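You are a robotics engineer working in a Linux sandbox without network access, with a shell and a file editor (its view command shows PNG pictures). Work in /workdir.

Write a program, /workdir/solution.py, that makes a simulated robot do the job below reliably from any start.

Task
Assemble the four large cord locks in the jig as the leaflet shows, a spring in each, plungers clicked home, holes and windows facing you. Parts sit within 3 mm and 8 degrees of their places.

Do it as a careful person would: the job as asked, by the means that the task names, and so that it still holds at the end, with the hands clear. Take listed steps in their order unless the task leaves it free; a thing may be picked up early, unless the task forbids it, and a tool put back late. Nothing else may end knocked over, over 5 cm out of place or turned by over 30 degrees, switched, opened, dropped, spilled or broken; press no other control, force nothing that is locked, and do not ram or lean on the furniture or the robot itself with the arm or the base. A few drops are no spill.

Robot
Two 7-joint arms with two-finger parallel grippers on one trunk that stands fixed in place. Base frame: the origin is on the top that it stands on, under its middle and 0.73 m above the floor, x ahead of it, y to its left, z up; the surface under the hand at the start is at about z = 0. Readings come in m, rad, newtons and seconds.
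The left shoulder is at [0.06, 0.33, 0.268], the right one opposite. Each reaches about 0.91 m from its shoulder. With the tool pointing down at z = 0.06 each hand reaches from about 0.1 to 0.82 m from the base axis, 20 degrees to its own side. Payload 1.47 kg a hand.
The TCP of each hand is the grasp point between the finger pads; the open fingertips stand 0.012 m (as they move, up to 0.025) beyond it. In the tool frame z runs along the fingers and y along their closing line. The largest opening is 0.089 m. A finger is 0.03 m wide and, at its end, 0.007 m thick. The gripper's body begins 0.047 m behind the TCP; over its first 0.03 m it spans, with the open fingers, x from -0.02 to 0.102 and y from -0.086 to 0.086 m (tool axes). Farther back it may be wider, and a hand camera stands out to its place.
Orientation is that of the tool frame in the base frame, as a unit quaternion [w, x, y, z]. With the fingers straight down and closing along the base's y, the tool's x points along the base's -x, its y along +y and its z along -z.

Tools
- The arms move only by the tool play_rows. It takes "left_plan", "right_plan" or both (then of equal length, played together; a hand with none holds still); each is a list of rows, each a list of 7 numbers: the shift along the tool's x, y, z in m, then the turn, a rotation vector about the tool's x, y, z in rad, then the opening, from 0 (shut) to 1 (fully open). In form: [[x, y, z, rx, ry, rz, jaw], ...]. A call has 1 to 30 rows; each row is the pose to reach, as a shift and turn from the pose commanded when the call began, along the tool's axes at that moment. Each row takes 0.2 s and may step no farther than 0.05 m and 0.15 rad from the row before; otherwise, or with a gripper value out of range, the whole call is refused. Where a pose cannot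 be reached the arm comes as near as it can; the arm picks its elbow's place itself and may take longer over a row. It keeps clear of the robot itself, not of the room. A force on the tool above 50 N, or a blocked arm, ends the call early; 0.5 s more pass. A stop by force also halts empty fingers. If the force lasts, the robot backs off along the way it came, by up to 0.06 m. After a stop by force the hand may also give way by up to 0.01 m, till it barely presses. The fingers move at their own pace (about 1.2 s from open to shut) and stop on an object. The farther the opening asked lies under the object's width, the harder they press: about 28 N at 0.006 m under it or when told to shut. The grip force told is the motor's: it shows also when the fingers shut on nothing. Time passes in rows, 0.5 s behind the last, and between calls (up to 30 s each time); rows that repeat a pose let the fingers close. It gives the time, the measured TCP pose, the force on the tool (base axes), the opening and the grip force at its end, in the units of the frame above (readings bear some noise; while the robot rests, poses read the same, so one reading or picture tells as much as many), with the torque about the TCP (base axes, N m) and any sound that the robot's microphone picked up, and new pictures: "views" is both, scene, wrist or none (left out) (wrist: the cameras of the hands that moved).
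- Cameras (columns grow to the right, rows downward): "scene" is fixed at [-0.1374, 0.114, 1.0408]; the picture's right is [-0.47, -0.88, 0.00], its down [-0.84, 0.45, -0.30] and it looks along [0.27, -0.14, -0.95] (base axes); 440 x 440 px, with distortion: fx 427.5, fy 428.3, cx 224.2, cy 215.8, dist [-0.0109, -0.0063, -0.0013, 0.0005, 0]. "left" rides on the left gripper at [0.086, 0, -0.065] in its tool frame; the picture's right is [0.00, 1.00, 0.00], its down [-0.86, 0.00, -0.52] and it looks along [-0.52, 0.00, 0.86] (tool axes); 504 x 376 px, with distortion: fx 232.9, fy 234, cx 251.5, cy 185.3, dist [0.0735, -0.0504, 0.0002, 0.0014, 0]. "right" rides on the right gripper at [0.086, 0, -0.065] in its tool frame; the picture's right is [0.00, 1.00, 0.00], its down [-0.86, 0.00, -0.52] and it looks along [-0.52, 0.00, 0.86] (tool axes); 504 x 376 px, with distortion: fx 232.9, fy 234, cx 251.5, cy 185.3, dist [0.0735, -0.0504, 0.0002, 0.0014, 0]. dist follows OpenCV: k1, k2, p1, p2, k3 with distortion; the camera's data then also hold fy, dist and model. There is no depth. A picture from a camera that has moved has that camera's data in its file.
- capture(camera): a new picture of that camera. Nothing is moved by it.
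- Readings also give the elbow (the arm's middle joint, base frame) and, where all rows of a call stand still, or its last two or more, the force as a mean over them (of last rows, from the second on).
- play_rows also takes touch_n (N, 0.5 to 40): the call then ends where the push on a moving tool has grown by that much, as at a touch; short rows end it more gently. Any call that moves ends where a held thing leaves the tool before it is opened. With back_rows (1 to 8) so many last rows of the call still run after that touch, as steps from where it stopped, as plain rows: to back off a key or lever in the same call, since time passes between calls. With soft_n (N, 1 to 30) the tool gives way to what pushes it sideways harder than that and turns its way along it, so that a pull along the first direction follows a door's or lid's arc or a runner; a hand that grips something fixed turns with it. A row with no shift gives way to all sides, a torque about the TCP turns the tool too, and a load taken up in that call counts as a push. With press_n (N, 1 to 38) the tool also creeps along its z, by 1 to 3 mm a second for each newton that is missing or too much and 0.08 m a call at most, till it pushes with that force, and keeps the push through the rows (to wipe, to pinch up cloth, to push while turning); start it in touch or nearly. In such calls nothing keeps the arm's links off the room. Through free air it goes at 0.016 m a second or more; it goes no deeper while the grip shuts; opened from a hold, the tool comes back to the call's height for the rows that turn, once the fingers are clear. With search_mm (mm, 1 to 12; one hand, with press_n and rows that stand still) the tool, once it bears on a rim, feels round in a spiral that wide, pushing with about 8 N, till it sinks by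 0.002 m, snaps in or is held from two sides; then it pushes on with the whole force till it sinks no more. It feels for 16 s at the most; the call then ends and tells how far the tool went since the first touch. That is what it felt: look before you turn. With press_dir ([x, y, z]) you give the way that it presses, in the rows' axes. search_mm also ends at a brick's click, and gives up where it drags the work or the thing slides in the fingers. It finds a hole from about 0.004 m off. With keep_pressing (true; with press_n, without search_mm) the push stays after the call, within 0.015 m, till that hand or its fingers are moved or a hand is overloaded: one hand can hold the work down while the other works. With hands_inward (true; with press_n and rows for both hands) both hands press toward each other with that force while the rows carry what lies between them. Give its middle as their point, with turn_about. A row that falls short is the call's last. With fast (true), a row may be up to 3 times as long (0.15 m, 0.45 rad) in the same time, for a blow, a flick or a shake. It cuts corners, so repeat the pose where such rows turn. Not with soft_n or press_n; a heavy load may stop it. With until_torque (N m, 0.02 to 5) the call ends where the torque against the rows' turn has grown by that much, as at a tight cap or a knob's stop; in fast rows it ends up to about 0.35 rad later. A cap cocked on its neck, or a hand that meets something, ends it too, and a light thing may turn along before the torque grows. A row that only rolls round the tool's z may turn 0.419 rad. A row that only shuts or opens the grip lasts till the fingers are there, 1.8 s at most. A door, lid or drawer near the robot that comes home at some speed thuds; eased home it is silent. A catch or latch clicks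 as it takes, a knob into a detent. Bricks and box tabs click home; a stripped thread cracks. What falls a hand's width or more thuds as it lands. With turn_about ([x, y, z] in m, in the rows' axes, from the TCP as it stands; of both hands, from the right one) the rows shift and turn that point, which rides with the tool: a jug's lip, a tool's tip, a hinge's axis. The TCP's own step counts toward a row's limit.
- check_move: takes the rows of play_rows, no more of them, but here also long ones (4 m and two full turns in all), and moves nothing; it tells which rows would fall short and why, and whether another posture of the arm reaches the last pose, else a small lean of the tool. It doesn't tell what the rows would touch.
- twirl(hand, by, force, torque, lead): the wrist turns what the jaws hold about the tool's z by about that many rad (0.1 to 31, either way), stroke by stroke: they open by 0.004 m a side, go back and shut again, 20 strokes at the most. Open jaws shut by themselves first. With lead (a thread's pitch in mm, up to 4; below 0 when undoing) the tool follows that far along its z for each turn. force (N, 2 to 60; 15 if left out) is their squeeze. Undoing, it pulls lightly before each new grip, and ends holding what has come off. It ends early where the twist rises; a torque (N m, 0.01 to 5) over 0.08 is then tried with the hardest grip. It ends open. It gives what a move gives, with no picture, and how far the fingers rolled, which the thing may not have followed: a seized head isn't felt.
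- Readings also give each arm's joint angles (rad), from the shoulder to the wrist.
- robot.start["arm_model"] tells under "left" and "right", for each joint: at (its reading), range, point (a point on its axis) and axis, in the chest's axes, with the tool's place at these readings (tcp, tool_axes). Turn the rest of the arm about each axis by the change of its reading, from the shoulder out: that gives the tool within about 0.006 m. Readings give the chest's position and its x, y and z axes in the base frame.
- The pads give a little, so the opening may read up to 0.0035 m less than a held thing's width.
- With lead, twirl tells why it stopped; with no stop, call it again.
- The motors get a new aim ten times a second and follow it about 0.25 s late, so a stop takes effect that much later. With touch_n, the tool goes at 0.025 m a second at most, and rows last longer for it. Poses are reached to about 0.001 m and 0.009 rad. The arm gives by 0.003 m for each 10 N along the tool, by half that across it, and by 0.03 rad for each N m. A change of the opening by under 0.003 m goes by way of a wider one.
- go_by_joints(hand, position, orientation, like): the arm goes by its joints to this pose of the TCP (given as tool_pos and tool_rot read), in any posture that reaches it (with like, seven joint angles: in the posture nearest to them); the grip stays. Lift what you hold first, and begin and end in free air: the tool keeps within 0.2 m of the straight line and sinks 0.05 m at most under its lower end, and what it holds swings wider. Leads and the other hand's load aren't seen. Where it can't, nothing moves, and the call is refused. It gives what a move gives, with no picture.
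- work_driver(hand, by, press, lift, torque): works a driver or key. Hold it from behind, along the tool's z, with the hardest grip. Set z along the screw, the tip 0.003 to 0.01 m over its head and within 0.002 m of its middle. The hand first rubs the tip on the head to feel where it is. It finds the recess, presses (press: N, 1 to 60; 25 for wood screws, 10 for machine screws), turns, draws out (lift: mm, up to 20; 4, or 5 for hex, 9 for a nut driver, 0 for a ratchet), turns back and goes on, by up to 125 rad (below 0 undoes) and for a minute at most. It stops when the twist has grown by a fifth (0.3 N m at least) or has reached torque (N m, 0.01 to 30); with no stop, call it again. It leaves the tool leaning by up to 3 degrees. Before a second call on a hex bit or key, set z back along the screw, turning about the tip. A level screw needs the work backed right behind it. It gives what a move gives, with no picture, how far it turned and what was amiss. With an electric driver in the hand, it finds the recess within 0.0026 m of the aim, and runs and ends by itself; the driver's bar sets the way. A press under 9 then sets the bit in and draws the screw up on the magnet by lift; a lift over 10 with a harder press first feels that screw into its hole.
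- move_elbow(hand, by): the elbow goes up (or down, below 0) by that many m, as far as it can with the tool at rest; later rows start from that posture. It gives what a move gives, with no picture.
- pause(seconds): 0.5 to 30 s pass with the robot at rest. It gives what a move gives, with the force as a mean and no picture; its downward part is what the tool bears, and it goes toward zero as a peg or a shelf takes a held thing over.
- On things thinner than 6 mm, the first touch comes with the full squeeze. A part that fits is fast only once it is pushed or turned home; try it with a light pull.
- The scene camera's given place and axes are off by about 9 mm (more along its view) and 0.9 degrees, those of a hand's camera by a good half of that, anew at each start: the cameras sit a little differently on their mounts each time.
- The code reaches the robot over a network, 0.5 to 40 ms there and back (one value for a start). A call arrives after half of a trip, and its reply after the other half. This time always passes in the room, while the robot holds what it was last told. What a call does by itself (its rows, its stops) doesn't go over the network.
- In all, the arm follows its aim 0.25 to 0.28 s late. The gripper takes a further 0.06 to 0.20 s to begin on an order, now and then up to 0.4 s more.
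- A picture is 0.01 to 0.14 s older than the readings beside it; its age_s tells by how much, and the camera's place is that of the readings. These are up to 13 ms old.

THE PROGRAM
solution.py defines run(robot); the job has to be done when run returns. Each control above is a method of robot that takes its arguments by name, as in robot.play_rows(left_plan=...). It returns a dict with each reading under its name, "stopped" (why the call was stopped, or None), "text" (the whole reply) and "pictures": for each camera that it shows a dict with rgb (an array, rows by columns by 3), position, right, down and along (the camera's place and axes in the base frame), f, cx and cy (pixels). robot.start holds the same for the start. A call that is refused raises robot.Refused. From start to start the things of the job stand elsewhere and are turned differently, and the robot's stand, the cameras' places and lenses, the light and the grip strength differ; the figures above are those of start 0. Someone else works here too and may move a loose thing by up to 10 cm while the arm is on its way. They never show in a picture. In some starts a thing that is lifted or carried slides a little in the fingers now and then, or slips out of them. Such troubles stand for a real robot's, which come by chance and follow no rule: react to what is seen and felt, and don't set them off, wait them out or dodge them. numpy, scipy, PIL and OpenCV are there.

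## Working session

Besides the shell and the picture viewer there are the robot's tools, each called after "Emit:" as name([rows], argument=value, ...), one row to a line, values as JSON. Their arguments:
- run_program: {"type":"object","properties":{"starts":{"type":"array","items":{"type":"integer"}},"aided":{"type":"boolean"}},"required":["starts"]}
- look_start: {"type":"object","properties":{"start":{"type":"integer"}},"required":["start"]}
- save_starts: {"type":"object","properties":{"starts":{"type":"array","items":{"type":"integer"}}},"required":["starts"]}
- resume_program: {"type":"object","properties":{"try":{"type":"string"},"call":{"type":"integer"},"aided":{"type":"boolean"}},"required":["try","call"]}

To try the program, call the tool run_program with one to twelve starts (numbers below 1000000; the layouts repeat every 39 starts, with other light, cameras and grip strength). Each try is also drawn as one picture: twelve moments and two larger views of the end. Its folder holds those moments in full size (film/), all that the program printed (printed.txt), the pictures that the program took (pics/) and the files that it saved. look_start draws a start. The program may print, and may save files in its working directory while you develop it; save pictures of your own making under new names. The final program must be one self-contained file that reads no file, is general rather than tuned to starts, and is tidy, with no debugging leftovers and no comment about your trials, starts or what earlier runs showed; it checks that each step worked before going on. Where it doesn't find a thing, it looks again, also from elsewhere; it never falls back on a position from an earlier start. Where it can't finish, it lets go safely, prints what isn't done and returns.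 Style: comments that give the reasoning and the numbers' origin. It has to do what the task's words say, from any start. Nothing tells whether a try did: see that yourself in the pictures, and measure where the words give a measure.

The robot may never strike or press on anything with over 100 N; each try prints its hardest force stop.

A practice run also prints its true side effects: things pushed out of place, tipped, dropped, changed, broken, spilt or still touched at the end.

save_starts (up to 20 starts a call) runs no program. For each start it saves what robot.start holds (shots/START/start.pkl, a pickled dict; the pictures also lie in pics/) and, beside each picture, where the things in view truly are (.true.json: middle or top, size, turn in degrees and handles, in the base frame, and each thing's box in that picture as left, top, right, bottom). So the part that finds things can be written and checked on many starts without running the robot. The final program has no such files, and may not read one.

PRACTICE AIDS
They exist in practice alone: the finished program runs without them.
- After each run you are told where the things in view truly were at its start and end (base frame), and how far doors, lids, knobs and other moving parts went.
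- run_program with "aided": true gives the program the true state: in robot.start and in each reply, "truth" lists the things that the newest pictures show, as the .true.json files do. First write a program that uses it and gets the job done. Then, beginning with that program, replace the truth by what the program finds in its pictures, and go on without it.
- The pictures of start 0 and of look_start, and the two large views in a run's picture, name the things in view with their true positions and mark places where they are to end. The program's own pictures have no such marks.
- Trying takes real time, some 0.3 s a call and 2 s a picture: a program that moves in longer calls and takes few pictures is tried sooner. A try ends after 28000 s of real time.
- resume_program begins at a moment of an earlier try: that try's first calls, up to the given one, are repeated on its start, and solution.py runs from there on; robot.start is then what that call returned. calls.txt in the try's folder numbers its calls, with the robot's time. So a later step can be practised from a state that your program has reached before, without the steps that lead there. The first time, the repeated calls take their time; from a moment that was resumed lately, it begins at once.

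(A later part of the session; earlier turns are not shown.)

```bash
cd /workdir && cat src/h_find.py src/j_job.py
```

```text
# ---------------------------------------------------------------- searching the bench

class Finder(Mover):
    """Keeps the map of the bench up to date, and looks for what it lacks."""

    ROUND_HEIGHTS = (0.14, 0.11, 0.09)  # each round of searching looks from lower down, and from other places

    def __init__(self, robot):
        super().__init__(robot)
        self.cells = self.floors = self.unseen = None
        self.outlooks, self.search_round, self.ruled_out = {}, 0, []

    def scene(self, arm, floor=0.0):
        return Scene(arm.view(), self.bench, floor)

    def spot_jig(self):
        """The jig's rough centre and yaw. If the first pictures do not show it, the hands make way and look about."""
        pictures = self.robot.start["pictures"]
        for azimuth in np.array([70, 20, -25, 70]) * DEG:
            for picture in (pictures[camera] for camera in ("scene", *ARM_BASES) if camera in pictures):
                if found := find_jig(View(picture)):
                    return found
            pictures = {}
            for arm in self.arms:
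                way = np.sign(arm.base[1]) * azimuth
                goal = np.r_[arm.base + 0.4 * heading(way) + HIGH * UP, way + np.pi, 0]
                arm.follow(np.array([*arm.leg(arm.pose, goal, swing=True), goal]), look=True)
                pictures.update(arm.reply["pictures"])
            pictures.update(self.robot.capture(camera="scene")["pictures"])
        raise DeadEnd("the jig is not to be seen")

    def locate_jig(self):
        """Measure the jig, and the main hand's camera with it, in pictures from all round."""
        self.bench = bench = self.bench or Bench(*self.spot_jig())
        self.arms.sort(key=lambda arm: level_distance(arm.base, bench.centre))
        arm, views = self.main, []
        for yaw, opening in ((90, MAX_OPENING), (0, 0.045), (180, 0.02), (270, MAX_OPENING)):
            yaws = bench.yaw + (yaw + np.array([0, 20, -20, 40, -40])) * DEG
            goals = poses_holding(bench.centre, np.array([0.02, 0, 0.11]), yaws, 0.0)
            if self.travel(arm, goals[self.room(arm, goals, opening) > 10 * MM], opening) is not None:
                views.append(arm.view())
        if len(views) < 2:
            raise Setback("the jig cannot be looked at from close by")
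        arm.mount, centre, yaw = fit_jig(views, calibrate(views), bench.centre, bench.yaw)
        bench.place_jig(centre, yaw)
        fits = [view.support(*view.trace(bench.from_jig(jig_outline())), 1.4).mean() for view in views]
        if np.mean(fits) < 0.4:  # about 0.63 if all is right, and 0.3 if it is out by one nest
            raise Setback("the close pictures do not show the jig as expected")
        self.lay_out_search(0)
        for view in views:
            self.update_map(Scene(view, bench))

    def lay_out_search(self, search_round):
        """Cells of bench to look at, and for each arm the poses that would show them."""
        bench, half = self.bench, JIG_SIZE[:2] / 2 + 2 * MM
        cells = bench.from_jig(np.concatenate([
            grid(np.arange(-0.34, 0.26, 0.02), np.arange(-0.46, 0.47, 0.02), [0.005]),
            grid([-half[0], half[0]], np.linspace(-half[1], half[1], 12), [0.002])]))  # the foot of the jig's walls
        cells = cells[bench.is_open_bench(cells)]
        tops = bench.from_jig(np.concatenate([grid([-0.02, 0.02], np.linspace(-0.1, 0.1, 9), [JIG_TOP]),
                                              grid([BLOCK_BEHIND_JIG], np.linspace(-0.06, 0.06, 5), [BLOCK_TOP])]))
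        self.cells = np.concatenate([cells, tops + 0.005 * UP])
        self.floors = np.r_[np.zeros(len(cells)), tops[:, 2]]
        # Only a stray is beyond the area, or on top of something.
        self.unseen = np.where((bench.beyond_area(self.cells) < 0) & (self.floors == 0), 1.0, 0.5 * (search_round > 0))
        self.search_round, self.ruled_out = search_round, []
        phase = 0.37 * search_round
        # Radius, camera's direction and pitch. To see the foot of its own base, an arm has to lean its hand.
        stances = np.concatenate([grid(np.arange(0.17, 0.7, 0.075), (np.arange(8) + phase) * 45 * DEG, [0.0]),
                                  grid([0.17, 0.21, 0.245], np.array([135, 180, 225]) * DEG, [30 * DEG])])
        options = np.concatenate([grid([radius], np.arange(-2.2 + phase * 0.07 / radius, 2.2, 0.07 / radius), [facing], [pitch])
                                  for radius, facing, pitch in stances])
        radius, azimuth, facing, pitch = options.T
        for arm in self.arms:
            places = arm.base + radius[:, None] * heading(azimuth) + self.ROUND_HEIGHTS[search_round % 3] * UP
            poses = np.c_[places, azimuth + facing, pitch][bench.beyond_area(places) < 0.05]
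            poses = poses[self.room(arm, poses, MAX_OPENING) > 15 * MM]
            self.outlooks[arm] = poses, np.array([self.cells_shown(pose) for pose in poses]).reshape(-1, len(self.cells))

    def cells_shown(self, pose):
        """The cells that the camera shows well: beside and before the open fingers, near, and not too flatly."""
        camera = camera_places(pose[None])[0]
        sight = self.cells - camera
        back, left, depth = (sight @ tool_axes(pose)).T
        shown = (back < 0.05 * depth) & (back > -0.75 * depth) & (np.abs(left) < 0.8 * depth)
        shown &= (np.linalg.norm(sight, axis=1) < Scene.RANGE - 0.01) & (unit(sight)[:, 2] < -0.55)
        shown[shown] = ~self.bench.hides(camera, self.cells[shown])
        return shown

    def look_somewhere_new(self, arm):
        poses, shown = self.outlooks[arm]
        gain = shown @ self.unseen
        order = np.argsort(-gain / (1 + arm.effort(poses) / 60))
        order = order[gain[order] > 1.9]
        chosen = self.travel(arm, poses[order], MAX_OPENING)
        if chosen is None:
            self.outlooks[arm] = np.delete(poses, order[:10], 0), np.delete(shown, order[:10], 0)
            return len(order) > 10
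        shown = shown[order[chosen]]
        for floor in {0.0, *self.floors[shown & (self.unseen > 0)]}:
            self.update_map(self.scene(arm, floor))
        self.unseen[shown] = 0
        return True

    def update_map(self, scene):
        """A part that is seen again gains belief; one that should be in sight and is not loses it."""
        sighted = [part for part in scene.parts() if not any(part.overlaps(other) for other in self.ruled_out)]
        for known in self.bench.parts:
            if known.floor == scene.floor and scene.shows(known) and not any(scene.covers(known, part.centre) for part in sighted):
                known.belief = min(known.belief, 6) - 4
        self.bench.parts = [known for known in self.bench.parts if known.belief > -5]
        for part in sighted:
            same = [known for known in self.bench.parts if known.overlaps(part)]
            best = max([part, *same], key=lambda one: one.belief)
            best.belief += 1.5 * any(known.kind is part.kind for known in same)
            self.bench.add(best)

    def lost_near(self, point, dropped=False):
        """The bench round this point is now the first place to look; things get moved by up to 0.1 m."""
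        distance = level_distance(self.cells, point)
        urgency = np.where(distance < 0.13, 10.0, np.where(distance < 0.25, 1.0, 0.0))
        self.unseen = np.maximum(self.unseen, urgency * ((self.floors == 0) | dropped & (distance < 0.1)))

    def find(self, kind, colour):
        """The study of such a part. The likelier and cheaper ways of finding one are tried first."""
        tried, last_round = [], self.search_round + 2
        while True:
            untried = [part for part in self.bench.parts if not any(part.overlaps(other) for other in tried)]
            likely = [part for part in untried if (part.kind, part.colour) == (kind, colour) and part.belief > 0]
            doubtful = sorted((part for part in untried if part.belief < CERTAIN), key=lambda part: -part.belief)
            alike = [part for part in doubtful if part.kind is kind]
            if likely:
                part = min(likely, key=lambda part: level_distance(part.centre, self.bench.centre) + (part.belief < 2))
            elif self.look_somewhere_new(self.main):
                continue
            elif alike:
                part = alike[0]
            elif self.look_somewhere_new(self.arms[1]):
                continue
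            elif doubtful:
                part = doubtful[0]
            elif self.search_round < last_round:
                self.lay_out_search(self.search_round + 1)
                tried = []
                for part in self.bench.parts:
                    part.belief = min(part.belief, 6)
                continue
            else:
                raise DeadEnd(f"no {colour} {kind.name} is to be seen")
            tried.append(part)
            with contextlib.suppress(OutOfSight):
                study = self.study(part, (kind, colour))
                if study and (study.part.kind, study.part.colour) == (kind, colour):
                    return study

    def study(self, part, sought=None):
        """Look at a part from as many sides as it takes, or till it is not the one sought. None if there is none."""
        study = Study(part)
        while len(study.looks) < 5 and len(study.wanted()):
            arm = self.go_close(study)
            if arm is None and not study.looks:
                raise OutOfSight(f"the {part} cannot be looked at")
            if arm is None:
                break
            scene = self.scene(arm, part.floor)
            if not study.looks and part.floor == 0:
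                self.update_map(scene)
            self.bench.forget(study.part)
            found = study.add(scene)
            if part.belief > 3 and not (found and study.part.overlaps(part)):
                self.lost_near(part.centre)
            if not found:
                return None if study.looks else self.ruled_out.append(part)
            self.bench.add(study.part)
            if sought and study.sure_of_colour and (study.part.kind, study.part.colour) != sought:
                break
        return study if study.part.belief >= CERTAIN else None

    # Elevation (degrees), distance (mm) and pitch (degrees) of a close look. The low ones show a
    # hole best; the others fit in tight places.
    STANCES = np.array([[30, 85, 38], [36, 115, 25], [62, 115, 0], [50, 135, 0], [32, 140, 25], [45, 160, 30],
                        [38, 175, 0], [40, 200, 25]])

    def close_poses(self, part, stances, yaws):
        (elevation, distance, pitch) = (stances * [DEG, MM, DEG]).T
        cameras = part.centre + distance[:, None] * (np.sin(elevation)[:, None] * UP - np.cos(elevation)[:, None] * heading(yaws))
        return raised(poses_holding(cameras, MOUNT_PLACE, yaws, pitch), 2 * part.kind.radius + 0.03, part.floor + LOOK_HEIGHT)

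    def go_close(self, study):
        """Bring a camera close to the part, as nearly as can be along a wanted direction; tell whose, or None."""
        part, wanted = study.part, study.wanted()
        opening = 2 * part.kind.radius + 0.03
        options = grid(np.arange(len(self.STANCES)), wanted[0] + np.arange(36) * 10 * DEG)
        stances, yaws = self.STANCES[options[:, 0].astype(int)], options[:, 1]
        poses = self.close_poses(part, stances, yaws)
        aside = np.abs(wrap(yaws[:, None] - wanted, np.pi)).min(1)
        fresh = (np.abs(wrap(yaws[:, None] - study.directions)) > 25 * DEG).all(1)
        rim = at_height(part.centre, part.ground + 1 * MM) + (part.kind.radius + 2 * MM) * heading(np.arange(8) * 45 * DEG)
        hidden = self.bench.hides(camera_places(poses)[:, None], rim[self.bench.has_floor(rim, part.ground)]).any(1)
        cost = 0.4 * stances[:, 1] + aside / DEG + 30 * self.crowded(poses, part) + 30 * hidden
        for arm in self.arms:
            good = fresh & (self.room(arm, poses, opening) > 6 * MM) & self.in_sight(poses, opening, part)
            if self.travel(arm, poses[good][np.argsort((cost + arm.effort(poses))[good])], opening) is not None:
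                return arm
            if study.looks:
                break
        return None

    def in_sight(self, poses, opening, part):
        foot = at_height(part.centre, part.ground + 3 * MM)
        return would_see(poses, opening, part.centre) & ~self.bench.hides(camera_places(poses), foot)

    def crowded(self, poses, part):
        """From which of these poses would another part be in line with this one?"""
        sights, crowded = unit(part.centre - camera_places(poses)), np.zeros(len(poses), bool)
        for other in self.bench.parts:
            if other.belief > 0 and not other.overlaps(part):
                apart = np.linalg.norm(np.cross(other.centre - part.centre, sights), axis=1)
                crowded |= apart < (other.kind.height + part.kind.height) / 2 + 5 * MM
        return crowded


# ---------------------------------------------------------------- the job

class Job(Handler):
    """Each part is put in and then checked in a picture; what a check finds amiss is put right, or taken out again."""

    MOST_TURNS = 16            # of putting in and checking, for one part of one lock; it takes two if all goes well
    MOST_ASKEW = 5 * DEG       # the task allows 8 degrees, and a picture tells a shell's turn to within 2
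    ROCKING = 28 * DEG         # a spring leans by up to 42 degrees, and tips back from under 27

    def bring_over(self, nest, foot_height):
        """Hold the part over the nest, its hole along the jig's front-to-back line. Returns that pose."""
        arm, held = self.main, self.main.held
        askew = 0 if held.hole is None else wrap(bearing(tool_axes(np.r_[0, 0, 0, 0, arm.grip_pitch]) @ held.hole), np.pi)
        poses = poses_holding(at_height(nest.centre, foot_height + held.kind.height / 2), held.centre,
                              self.bench.yaw - askew + np.array([np.pi, 0]), arm.grip_pitch)
        poses = poses[self.room(arm, poses, arm.opening) > 1 * MM]
        chosen = self.travel(arm, poses)
        if chosen is None:
            raise Setback(f"nest {nest.number} is out of reach")
        return poses[chosen]

    def put_shell(self, nest):
        """The fingers cannot enter the nest: they let go just above the jig."""
        arm = self.main
        over = self.bring_over(nest, JIG_TOP + 6 * MM)
        arm.feel_for(shifted(over, (JIG_TOP + 1 * MM - hand_corners(over, arm.opening)[:, 2].min()) * UP))
        self.let_go(arm)

    def put_spring(self, nest):
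        """Its fall drives it into the pocket at the bottom of the bore."""
        self.bring_over(nest, SHELL_TOP + 6 * MM)
        self.let_go(self.main)

    def put_plunger(self, nest):
        arm, gap = self.main, 4 * MM
        over = self.bring_over(nest, SHELL_TOP + gap)
        # Once clicked it cannot be turned. It is not quite round: turned by 12 degrees, it is 0.5 mm narrower.
        if abs(arm.opening - arm.grip_opening) > 0.25 * MM:
            raise Setback("the plunger has turned in the fingers")
        if arm.feel_for(shifted(over, -(gap + 5 * MM) * UP)) > 2.5 * MM:
            raise Setback(f"the plunger does not enter shell {nest.number}")
        # It clicks at about 5 N. The aim is 4 mm too deep, as the arm gives and the plunger may slide in the pads.
        for force in (9, 14):
            arm.straight(shifted(over, (FOOT_IN_JIG[PLUNGER] - SHELL_TOP - gap - 4 * MM) * UP), touch_n=force)
            if "snap" in str(arm.reply.get("heard")):
                break
        self.let_go(arm)

    def miss(self, kind, nest):
        del nest.parts[kind]
        self.lost_near(nest.centre, dropped=True)
        raise Setback(f"there is no {kind.name} in nest {nest.number}")

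    def askew(self, part):
        return wrap(bearing(part.hole) - self.bench.yaw, np.pi)

    def square_up(self, part, nest, study=None):
        """Turn a part where it sits, till its hole runs from front to back."""
        print(f"The {part} in nest {nest.number} is turned by {self.askew(part) / DEG:.0f} degrees; turning it back.")
        arm = self.main
        if not self.grip(arm, part, self.jig_grasps(part, nest), study):
            raise Setback(f"the {part} in nest {nest.number} cannot be gripped")
        part = arm.held.moved(arm.place, arm.axes)
        arm.straight(poses_holding(part.centre, arm.held.centre, arm.pose[3] - self.askew(part), arm.pose[4]))
        self.let_go(arm)

    def study_shell(self, nest):
        """Close looks at the shell that should be in a nest. It must not stay on the map as a loose part."""
        nest.expect(SHELL)
        shell = replace(nest.parts[SHELL], hole=heading(self.bench.yaw))
        try:
            return self.study(shell) or self.miss(SHELL, nest)
        finally:
            self.bench.forget(shell)

    def check_shell(self, nest):
        study = self.study_shell(nest)
        shell = study.part
        if shell.colour != nest.colour or not shell.upright:
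            print(f"The shell in nest {nest.number} does not sit right; taking it out again.")
            self.move_into_open(study)
        elif abs(self.askew(shell)) > self.MOST_ASKEW:
            self.square_up(shell, nest, study)
        else:
            nest.unchecked.discard(SHELL)

    def inspect(self, nest, poses, opening, see, in_place):
        """What `see` finds in the nest, or None. Anything amiss is believed only after looks from three sides."""
        findings, poses = [], poses[self.room(self.main, poses, opening) > 5 * MM]
        while len(findings) < 3 and (chosen := self.travel(self.main, poses, opening)) is not None:
            findings.append(see())
            if findings[-1] and in_place(findings[-1]):
                break
            poses = poses[np.abs(wrap(poses[:, 3] - poses[chosen, 3])) > 35 * DEG]
        if not findings:
            raise Setback(f"nest {nest.number} cannot be looked at")
        return next(filter(None, reversed(findings)), None)

    def check_spring(self, nest):
        arm, opening = self.main, 0.015
        yaws, pitches = grid(np.arange(12) * 30 * DEG, np.array([-12, 0]) * DEG).T
        poses = poses_holding(at_height(nest.centre, 0.12), MOUNT_PLACE, yaws, pitches)
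        poses[:, 2] += np.maximum(LOOK_HEIGHT - hand_corners(poses, opening)[..., 2].min(1), 0)
        spring = self.inspect(nest, poses[np.argsort(arm.effort(poses) + pitches / (4 * DEG))], opening,
                              lambda: see_spring(arm.view(), nest), lambda spring: spring.upright)
        if spring is None:
            self.miss(SPRING, nest)
        if spring.upright:
            nest.unchecked.discard(SPRING)
        else:
            print(f"The spring in shell {nest.number} leans; rocking the shell.")
            self.rock(nest, bearing(spring.axis))

    def rock(self, nest, way):
        """Take the shell up, tilt it to and fro this way so that its spring tips into the pocket, and put it back."""
        arm = self.main
        study = self.study_shell(nest)
        if not (study.part.upright and self.pick(arm, study, self.jig_grasps(study.part, nest, way))):
            raise Setback(f"shell {nest.number} cannot be gripped")
        spots = np.vstack([nest.centre, self.free_spots()])
        spots = at_height(spots[np.argsort(level_distance(spots, nest.centre))], arm.clear_height + 0.02)
        pitches = arm.grip_pitch + self.ROCKING * np.array([0, 1, -1, 1, -1, 0])
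        swings = poses_holding(spots[:, None], arm.held.centre, np.full((len(spots), 1), arm.pose[3]), pitches)
        swings = swings[(self.room(arm, swings.reshape(-1, 5), arm.opening).reshape(len(spots), -1) > 10 * MM).all(1)]
        chosen = self.travel(arm, swings[:, 0], look=False)
        if chosen is not None:
            for pose in swings[chosen, 1:]:
                arm.straight(pose)
        self.put_shell(nest)
        nest.expect(SHELL)

    def check_plunger(self, nest):
        arm, home, opening = self.main, nest.parts[PLUNGER], 0.06
        stances, yaws = grid(np.arange(3), self.bench.yaw + np.array([205, 155, 25, -25, 180, 0]) * DEG).T
        poses = self.close_poses(home, self.STANCES[stances.astype(int)], yaws)

        def is_home(plunger):  # it then shows 1 mm high; one that only rests on its spring stands 3 mm higher still
            return plunger.centre[2] < home.centre[2] + 2.4 * MM

        plunger = self.inspect(nest, poses[would_see(poses, opening, home.centre)], opening,
                               lambda: see_plunger(self.scene(arm, NEST_FLOOR), nest), is_home)
        if plunger is None:
            self.miss(PLUNGER, nest)
        if is_home(plunger):
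            nest.unchecked.discard(PLUNGER)
            return
        print(f"The plunger in shell {nest.number} is not home; taking it out again.")
        self.survey()
        plunger.floor = SHELL_TOP
        if not self.grip(arm, plunger, self.relay_grasps(arm, plunger)):
            raise Setback(f"the plunger in shell {nest.number} cannot be gripped")
        self.bench.take_out(plunger)
        nest.expect(SPRING)
        self.set_down(arm, arm.grip_pitch)

    def take_turn(self, kind, nest):
        put, check = {SHELL: (self.put_shell, self.check_shell), SPRING: (self.put_spring, self.check_spring),
                      PLUNGER: (self.put_plunger, self.check_plunger)}[kind]
        if kind in nest.parts:
            check(nest)
        else:
            self.fetch(kind, nest)
            put(nest)
            nest.expect(kind)

    def recover(self):
        """After a setback: get the hands clear and empty, and look for what they have lost."""
        for arm in self.arms:
            lost, arm.held = (None, arm.held) if arm.grips else (arm.held, None)
            arm.lift()
            if arm.held:
                self.set_down(arm, arm.grip_pitch)
            if lost:
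                self.lost_near(arm.place, dropped=True)
                for nest in self.bench.nests:  # it may have fallen in
                    if level_distance(nest.centre, arm.place) < 0.04 and (lost.kind is SHELL or SHELL in nest.parts):
                        nest.expect(lost.kind)
                self.survey()

    def attempt(self, step, *arguments):
        """Run a step; returns the setback that it met, if any."""
        try:
            step(*arguments)
        except (Setback, self.robot.Refused) as setback:
            print(f"Setback: {setback}.")
            return setback
        return None

    def assemble(self):
        """All shells, then all springs, then all plungers. A lock that is stuck does not hold up the others."""
        tasks = [(kind, nest) for kind in FOOT_IN_JIG for nest in self.bench.nests]
        turns, setback = dict.fromkeys(tasks, 0), None
        while True:
            undone = [(kind, nest) for kind, nest in tasks if not nest.has(kind)]
            stuck = {nest for kind, nest in undone if turns[kind, nest] >= self.MOST_TURNS}
            task = next(((kind, nest) for kind, nest in undone if nest not in stuck), None)
            if task is None:
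                return [f"the {kind.name} of lock {nest.number}" for kind, nest in undone]
            setback = self.attempt(self.recover) if setback else self.attempt(self.take_turn, *task)
            turns[task] += self.MOST_TURNS if isinstance(setback, DeadEnd) else 1

    def withdraw(self, arm):
        """End with the hand empty and well clear of the work."""
        arm.lift()
        if arm.held and self.attempt(self.set_down, arm, arm.grip_pitch) and arm.held:
            arm.feel_for(arm.pose * [1, 1, 0, 1, 1])  # there is no better place than right here
            self.let_go(arm)
        self.park(arm)

    def do(self):
        for _ in range(3):
            if not self.attempt(self.locate_jig):
                break
        else:
            print("Not done: any of the locks, as the jig was not found.")
            return
        undone = self.assemble()
        for arm in self.arms:
            self.attempt(self.withdraw, arm)
        print(f"Not done: {', '.join(undone)}." if undone else "All four locks are assembled.")


def run(robot):
    Job(robot).do()
```

```bash
cd /workdir && cat src/i_handle.py src/e_tell.py src/g_move.py
```

```text
# ---------------------------------------------------------------- picking up and setting down

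GRASP_ROOM = 8 * MM           # opening beyond a part's width: several times the error of aim
FLATTEST_PITCH = -72 * DEG    # any flatter, and the plug on the hand would meet the bench before a held part does
PAD_HALF_WIDTH = 15 * MM
PAD_OFFSETS = np.array([0, 3, -3, 6, -6, 9, -9, 11, -11, 12.5, -12.5, 13.5, -13.5]) * MM
END_HOLD = 6 * MM             # so much of a lying part is between the pads when it is stood up


@dataclass
class Grasps:
    poses: np.ndarray  # the best first
    width: float       # the most that the part can measure between the fingers


class Handler(Finder):
    def __init__(self, robot):
        super().__init__(robot)
        self.failed_grasps = np.zeros((0, 5))

    def grasp_options(self, part, yaws, pitches, offsets):
        """Poses for all combinations, with the gripped spot that far along the pads; and what each costs."""
        kind = part.kind
        yaw, pitch, offset = grid(yaws, np.array(pitches) * DEG, offsets).T
        spot = part.centre if kind is SHELL or part.lying else at_height(part.centre, part.centre[2] + kind.grip_height - kind.height / 2)
        local = np.c_[offset, 0 * offset, np.full(len(yaw), fingertip(2 * kind.radius) - kind.grip_depth)]
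        poses = raised(poses_holding(spot, local, yaw, pitch), 2 * kind.radius, part.ground + 0.3 * MM)
        return poses, np.abs(offset) / (2 * MM) + np.abs(pitch) / (8 * DEG)

    def ranked(self, arm, part, poses, cost, width, least_room):
        room = self.room(arm, poses, width + GRASP_ROOM, part)
        failures = ((level_distance(poses[:, None], self.failed_grasps) < 0.02)
                    & (np.abs(wrap(poses[:, 3:4] - self.failed_grasps[:, 3], np.pi)) < 25 * DEG)).sum(1)
        cost = (cost + arm.effort(poses) / 10 + 3 * np.maximum(4 - room / MM, 0) + 10 * failures
                + 2 * ~self.in_sight(raised(poses, width, part.ground + LOOK_HEIGHT), width, part))
        return Grasps(poses[room >= least_room][np.argsort(cost[room >= least_room])], width)

    def yaws_round(self, part):
        """All round from the hole's direction, and square to the jig for parts that stand close to it."""
        first = bearing(part.axis if part.hole is None else part.hole)
        return np.r_[first + np.arange(36) * 10 * DEG, self.bench.yaw + np.arange(4) * 90 * DEG]

    def jig_grasps(self, part, nest, facing=None):
        """Grasps of an upright part with which the main hand can also put it into that nest.

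        The hand is turned along the part's hole, or along `facing`, as nearly as there is room for.
        """
        poses, cost = self.grasp_options(part, self.yaws_round(part), [0, 6, 11, 15], PAD_OFFSETS)
        pitch = poses[:, 4]
        askew = 0 * cost if part.hole is None else wrap(poses[:, 3] - bearing(part.hole), np.pi)
        local = ((part.centre - poses[:, :3])[:, None] @ tool_axes(poses))[:, 0]
        over = at_height(nest.centre, SHELL_TOP + part.kind.height / 2 - (8 * MM if part.kind is SHELL else 0))
        good = np.any([self.room(self.main, poses_holding(over, local, self.bench.yaw + askew + way, pitch), 0.036) > 2 * MM
                       for way in (0, np.pi)], axis=0)
        # Pads on a shell's holes, or on the flats by a plunger's windows, would twist it.
        good &= np.abs(askew) < (61 if part.kind is SHELL else 31) * DEG
        if part.kind is SHELL:  # it drops into the nest by as much as the pads reach below its middle
            drop = part.centre[2] - hand_corners(poses, 2 * SHELL.radius)[..., 2].min(1)
            good &= (np.abs(local[:, 0]) < 6.5 * MM) & (drop < 8.2 * MM)
            cost += drop / MM
        # The hand leans more than a little only where the nest is too close to the arm's base for it to stand straight.
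        good &= pitch < pitch[good].min(initial=np.inf) + 7 * DEG
        cost += np.abs(askew if facing is None else wrap(poses[:, 3] - facing, np.pi)) / (10 * DEG) + pitch / (4 * DEG)
        return self.ranked(self.main, part, poses[good], cost[good], 2 * part.kind.radius, 2.5 * MM)

    def righting_grasps(self, part):
        """Grasps with the part's top towards the camera, so that laying the hand flat stands the part up."""
        kind, yaws = part.kind, self.yaws_round(part)
        if part.tilt < 150 * DEG:
            yaws = bearing(part.axis) + np.array([np.pi, 0] if kind is SPRING else [np.pi])
        if kind is SHELL or not part.lying:
            poses, cost = self.grasp_options(part, yaws, [25, 15, 0], [0.0])
            cost = -cost
        else:  # only its top end is between the pads, at the corner that will be lowest
            poses, cost = self.grasp_options(part, yaws, [0], [-PAD_HALF_WIDTH + END_HOLD - kind.height / 2])
        return self.ranked(self.main, part, poses, cost, 2 * kind.radius, 1.5 * MM)

    def relay_grasps(self, arm, part):
        """Any grasp that will do for moving the part into the open as it is."""
        lying = part.lying and part.kind is not SHELL
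        poses, cost = self.grasp_options(part, self.yaws_round(part), [0, 7, 15, 25, 33, -20, -35], PAD_OFFSETS)
        along = part.axis if lying else part.hole
        askew = 0 * cost if along is None else np.abs(wrap(poses[:, 3] - bearing(along), np.pi))
        # Where leaning has lifted the pads off the part, the grasp is no good.
        good = fingertip(0.02) - dot(part.centre - poses[:, :3], tool_axes(poses)[..., 2]) > (1 * MM if lying or part.kind is SHELL else -1)
        width = np.hypot(2 * part.kind.radius, lying * part.kind.height)
        return self.ranked(arm, part, poses[good], (cost + askew / (10 * DEG))[good], width, 0.7 * MM)

    def hover(self, arm, part, grasps):
        """Go to just above the first of the grasps that is in reach; returns it, or None."""
        if not len(grasps.poses):
            return None
        opening = grasps.width + GRASP_ROOM
        hovers = raised(grasps.poses, opening, part.ground + LOOK_HEIGHT)
        tight = self.bench.clearance(hovers, opening) < 5 * MM
        hovers[tight] = raised(hovers[tight], opening, CLEAR_HEIGHT)
        chosen = self.travel(arm, hovers, opening, below=grasps.poses)
        return None if chosen is None else grasps.poses[chosen]

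    def grip(self, arm, part, grasps, study=None):
        """Shut the fingers on the part, after another look from just above if it has a study. False if it is out of reach."""
        grasp = self.hover(arm, part, grasps)
        if grasp is None:
            return False
        if study:
            scene = self.scene(arm, part.floor)
            # This look counts most, since the arm's errors are the same here as at the grip.
            if scene.shows(part) and not (study.add(scene, 4.0) and study.part.agrees_with(part)):
                self.bench.forget(part)
                self.lost_near(part.centre)
                raise Setback(f"the {part} is not where it was")
            grasp, part = shifted(grasp, study.part.centre - part.centre), study.part
        met = arm.feel_for(grasp) > 2.5 * MM
        if not met:
            arm.set_jaw(part.kind.squeeze_to)
        if met or not arm.grips or not 2 * part.kind.radius - 3.5 * MM < arm.opening < grasps.width + 1.5 * MM:
            self.failed_grasps = np.vstack([self.failed_grasps, grasp])
            arm.set_jaw(grasps.width + GRASP_ROOM)
            raise Setback(f"the fingers {'met something beside' if met else 'got no proper hold of'} the {part}")
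        arm.grip_pitch, arm.grip_opening = grasp[4], arm.opening
        arm.held = replace(part.moved(-arm.place @ arm.axes, arm.axes.T), floor=0.0)
        arm.held.centre[1] = 0  # the fingers centre it between them
        return True

    def pick(self, arm, study, grasps):
        if not self.grip(arm, study.part, grasps, study):
            return False
        self.bench.take_out(study.part)
        arm.lift()
        return True

    def let_go(self, arm):
        """Open a little and draw back. Returns the part, placed where the hand had it."""
        part, arm.held = arm.held.moved(arm.place, arm.axes), None
        arm.set_jaw(arm.opening + GRASP_ROOM)
        arm.lift()
        return part

    def free_spots(self):
        """Places on the bench where the main hand can take a part from any side."""
        bench = self.bench
        spots = bench.from_jig(grid(np.arange(-0.22, 0.11, 0.02), np.arange(-0.32, 0.33, 0.02), [0.0]))
        reach = level_distance(spots, self.main.base)
        free = bench.is_open_bench(spots, 0.035) & (reach > 0.25) & (reach < 0.6) & (level_distance(spots, np.zeros(3)) > 0.17)
        free &= level_distance(spots, self.arms[1].base) > 0.25
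        for place in [part.centre for part in bench.parts if part.belief > 0] + list(self.cells[(self.unseen >= 1) & (self.floors == 0)]):
            free &= level_distance(spots, place) > 0.04
        return spots[free]

    def set_down(self, arm, pitch):
        """Put the held part on a free spot, with the hand at this pitch."""
        held, spots = arm.held, self.free_spots()
        height = Part.resting(held.kind, tool_axes(np.r_[0, 0, 0, 0, pitch]) @ held.axis).centre
        spot, yaw = grid(np.arange(len(spots)), arm.pose[3] + np.arange(36) * 10 * DEG).T
        poses = raised(poses_holding(spots[spot.astype(int)] + height, held.centre, yaw, pitch), arm.opening, 0.5 * MM)
        # A hand that lies flat must not lie where the map ends.
        poses = poses[self.stands_well(arm, poses) & (self.bench.beyond_area(poses[:, :3] - 0.13 * tool_axes(poses)[..., 2]) < -0.03)]
        poses = poses[np.argsort(arm.effort(poses) + level_distance(poses, arm.place) / 0.02)][:1000]
        poses = poses[self.room(arm, poses, arm.opening + GRASP_ROOM) > 6 * MM]
        chosen = self.travel(arm, raised(poses, arm.opening, arm.clear_height), below=poses, look=False)
        if chosen is None:
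            raise Setback("there is no free spot in reach")
        arm.feel_for(poses[chosen])
        self.bench.add(self.let_go(arm))

    def survey(self):
        """Look at all that has not been seen, or may have changed: a spot is free only if it has been seen to be."""
        while self.look_somewhere_new(self.main):
            pass

    def move_into_open(self, study):
        """Put a part on a free spot, standing it up on the way if there is room for that grasp."""
        part = study.part
        self.survey()
        if not part.upright and self.pick(self.main, study, self.righting_grasps(part)):
            return self.set_down(self.main, max(self.main.grip_pitch - part.tilt, FLATTEST_PITCH))
        for arm in self.arms:
            if self.pick(arm, study, self.relay_grasps(arm, part)):
                return self.set_down(arm, arm.grip_pitch)
        raise Setback(f"the {part} cannot be gripped where it is")

    def fetch(self, kind, nest):
        """End with such a part upright in the main hand."""
        for _ in range(5):
            study = self.find(kind, nest.part_in_place(kind).colour)
            if study.part.upright and not len(study.wanted()) and self.pick(self.main, study, self.jig_grasps(study.part, nest)):
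                return
            self.move_into_open(study)
        raise Setback(f"the {study.part} will not stand up")


# ---------------------------------------------------------------- seeing into a seated shell

def see_spring(view, nest):
    """The spring that a look from straight above shows in the shell, or None.

    One that stands is a light ring with the dark bore inside and all round it; one that leans is a bar.
    """
    steel = view.logs[..., 2] - 0.3 * view.logs[..., 0]  # blue tells it from the shade in a beige bore too
    spring = nest.part_in_place(SPRING)
    shifts, ways = np.arange(-3, 3.1, 0.25) * MM, heading(np.arange(24) * 15 * DEG)
    middles = nest.centre + grid(shifts, shifts, [spring.spot(SPRING.height)[2]])

    def level(percentile, *radii):
        rings = np.concatenate([radius * MM * ways for radius in radii])
        return np.percentile(view.read(view.project(middles[:, None] + rings), steel), percentile, axis=1)

    ring = level(25, 3) - np.maximum(level(75, 0.6, 1.2), level(85, 4.8, 5.4))
    if ring.max() > 0.15:  # 0.3 to 0.8 for one that stands, else below 0
        return spring
    middle = middles[np.argmax(level(30, 7.9) - level(40, 6.5))]
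    disc = grid(*[np.arange(-6, 6.1, 0.25) * MM] * 2, [0.0])
    disc = disc[np.linalg.norm(disc, axis=1) < 6 * MM]
    values = view.read(view.project(middle + disc), steel)
    bar = disc[values > np.percentile(values, 15) + 0.3]
    if len(bar) < 0.25 * len(disc):  # it covers half of the bore
        return None
    return replace(spring, axis=unit(UP + np.linalg.eigh(bar.T @ bar)[1][:, -1]))


def see_plunger(scene, nest):
    """The plunger that a look from the side shows in the shell, or None. Its height is taken against the shell's."""
    shell, home = nest.part_in_place(SHELL), nest.part_in_place(PLUNGER)
    _, shell = scene.slide([shell], shell.centre, 4 * MM)
    lifts = np.arange(-2, 12, 0.25)[:, None] * MM * UP
    outline = replace(home, centre=at_height(shell.centre, home.centre[2]) + lifts).silhouette(scene.view.place)
    fits = scene.support(outline[:, outline[0, :, :, 2].min(-1) > home.centre[2] - 1 * MM])  # the cap alone
    if fits.max() < 0.6:  # 0.75 or more with a plunger; the background alone gives up to 0.5
        return None
    return replace(home, centre=home.centre + lifts[np.argmax(fits)])


class Mover:
    """Gets either hand about the bench, with the other one out of its way."""

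    def __init__(self, robot):
        self.robot = robot
        self.arms = [Arm(robot, side) for side in ARM_BASES]  # once the jig is found, the nearer one is first
        self.bench = None

    @property
    def main(self):
        return self.arms[0]

    def stands_well(self, arm, poses):
        """At which of these poses is the arm at ease, and clear of the stock, the wall and the rest of the robot?"""
        elbow, wrist, at_ease = arm.posture(poses)
        clear = self.bench.distance_from_back(np.linspace(elbow, wrist, 4)).min(0) > LINK_RADIUS
        # Where the hand leans, the robot swings the elbow out to that side.
        swung = elbow - 0.3 * at_height(tool_axes(poses)[..., 2], 0)
        clear &= self.bench.to_jig(swung)[:, 0] < self.bench.WALL - 0.12
        # check_move refuses to bring the forearm closer than this to the pole or to the other arm.
        forearm = np.linspace(arm.base, wrist, 12)
        clear &= level_distance(forearm, np.zeros(3)).min(0) > 0.11
        return at_ease & clear & (level_distance(forearm, arm.base * [1, -1, 1]).min(0) > 0.15)

    def room(self, arm, poses, opening, ignoring=None):
        """The hand's clearance at each pose; below zero where the arm cannot stand well."""
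        room, possible = np.full(len(poses), -1.0), self.stands_well(arm, poses)
        if possible.any():
            room[possible] = self.bench.clearance(poses[possible], opening, ignoring)
        return room

    def route(self, arm, goal, opening):
        """A path to `goal` that is clear of obstacles, or None: up, across (by way of a detour), down."""
        start, end = raised(np.array([arm.pose, goal]), opening, arm.clear_height)
        if arm.effort(goal[None])[0] < 1:
            start, end = arm.pose, goal
        margin = min(8 * MM, self.bench.clearance(np.array([start, end]), opening).min() - 1 * MM)

        azimuths = bearing(np.array([start, end])[:, :3] - arm.base)
        options = grid([0.25, 0.32, 0.39, 0.46], np.linspace(azimuths.min() - 0.4, azimuths.max() + 0.4, 7),
                       [max(start[2], end[2]), HIGH], np.linspace(start[3], end[3], 3), [0.0])
        vias = np.c_[(arm.base + options[:, :1] * heading(options[:, 1]))[:, :2], options[:, 2:]]
        vias = vias[np.abs(vias[:, 3] - options[:, 1] - np.pi) < np.pi - 20 * DEG]
        detour = np.linalg.norm(vias[:, :3] - start[:3], axis=1) + np.linalg.norm(vias[:, :3] - end[:3], axis=1)
        for stops in itertools.chain([[start, end]], ([start, via, end] for via in vias[np.argsort(detour)])):
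            across = np.concatenate([arm.leg(a, b, swing=True) for a, b in zip(stops, stops[1:])] + [[end]])
            between = np.concatenate([across, (across[1:] + across[:-1]) / 2])
            awkward = ~self.stands_well(arm, across)
            if awkward[np.argmin(awkward):].sum() <= 1 and self.bench.clearance(between, opening).min() >= margin:
                return np.concatenate([arm.leg(arm.pose, start), across, arm.leg(end, goal)])
        return None

    def travel(self, arm, goals, opening=None, below=None, look=True):
        """Go to the first of the goals that is in reach (with its pose `below`); tell which, or None."""
        if not len(goals):
            return None
        for other in self.arms:
            if other is not arm:
                self.park(other)
        if abs(arm.joints[2]) > 100 * DEG and not arm.held:
            self.unwind(arm)
        return self.move(arm, goals, opening, below, look)

    def move(self, arm, goals, opening=None, below=None, look=False):
        opening = arm.jaw if opening is None else opening
        refused = np.zeros((0, 5))
        arm.raise_elbow()
        for i, goal in enumerate(arm.unwrapped(goals)):
            if (np.abs(refused - goal) < [0.025, 0.025, 0.025, 25 * DEG, 5 * DEG]).all(1).any():
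                continue
            path = self.route(arm, goal, max(opening, arm.opening))
            if path is not None:
                beyond = [] if below is None else [np.r_[below[i, :3], goal[3:]]]
                if arm.can_follow(np.array([*path, *beyond, goal])):
                    arm.jaw, arm.trim = opening, np.zeros(3)
                    if not arm.follow(np.array([*path, goal]), look):
                        raise Setback(f"the {arm.side} arm was stopped on its way")
                    arm.learn_trim()
                    return i
            refused = np.vstack([refused, goal])
            if len(refused) == 3 and arm.lift():  # the trouble may be the way out, not the goals
                return self.move(arm, goals, opening, below, look)
            if len(refused) >= 10:
                break
        return None

    def move_high(self, arm, azimuths, radii, heights):
        options = grid(azimuths, radii, heights, np.arange(12) * 30 * DEG)
        places = arm.base + options[:, 1:2] * heading(options[:, 0]) + options[:, 2:3] * UP
        goals = np.c_[places, options[:, 3], np.zeros(len(options))]
        goals = goals[self.room(arm, goals, arm.opening) > 15 * MM]
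        return self.move(arm, goals[np.argsort(arm.effort(goals) + 50 * (HIGH - goals[:, 2]))]) is not None

    def unwind(self, arm):
        """Joints 1 and 3 wind up as the elbow passes over the shoulder, till their limits force it down sideways."""
        if self.move_high(arm, np.arange(-60, 61, 15) * DEG, [0.425], [HIGH]):
            arm.raise_elbow()
            arm.unwind_shoulder()

    def park(self, arm):
        """High up and well to its own side, where it is out of the other arm's way."""
        outward = np.sign(arm.base[1])
        if outward * arm.place[1] < 0.5 or arm.place[2] < 0.24:
            self.move_high(arm, outward * np.array([60, 45, 75]) * DEG, [0.32, 0.4], [HIGH, 0.25])
```

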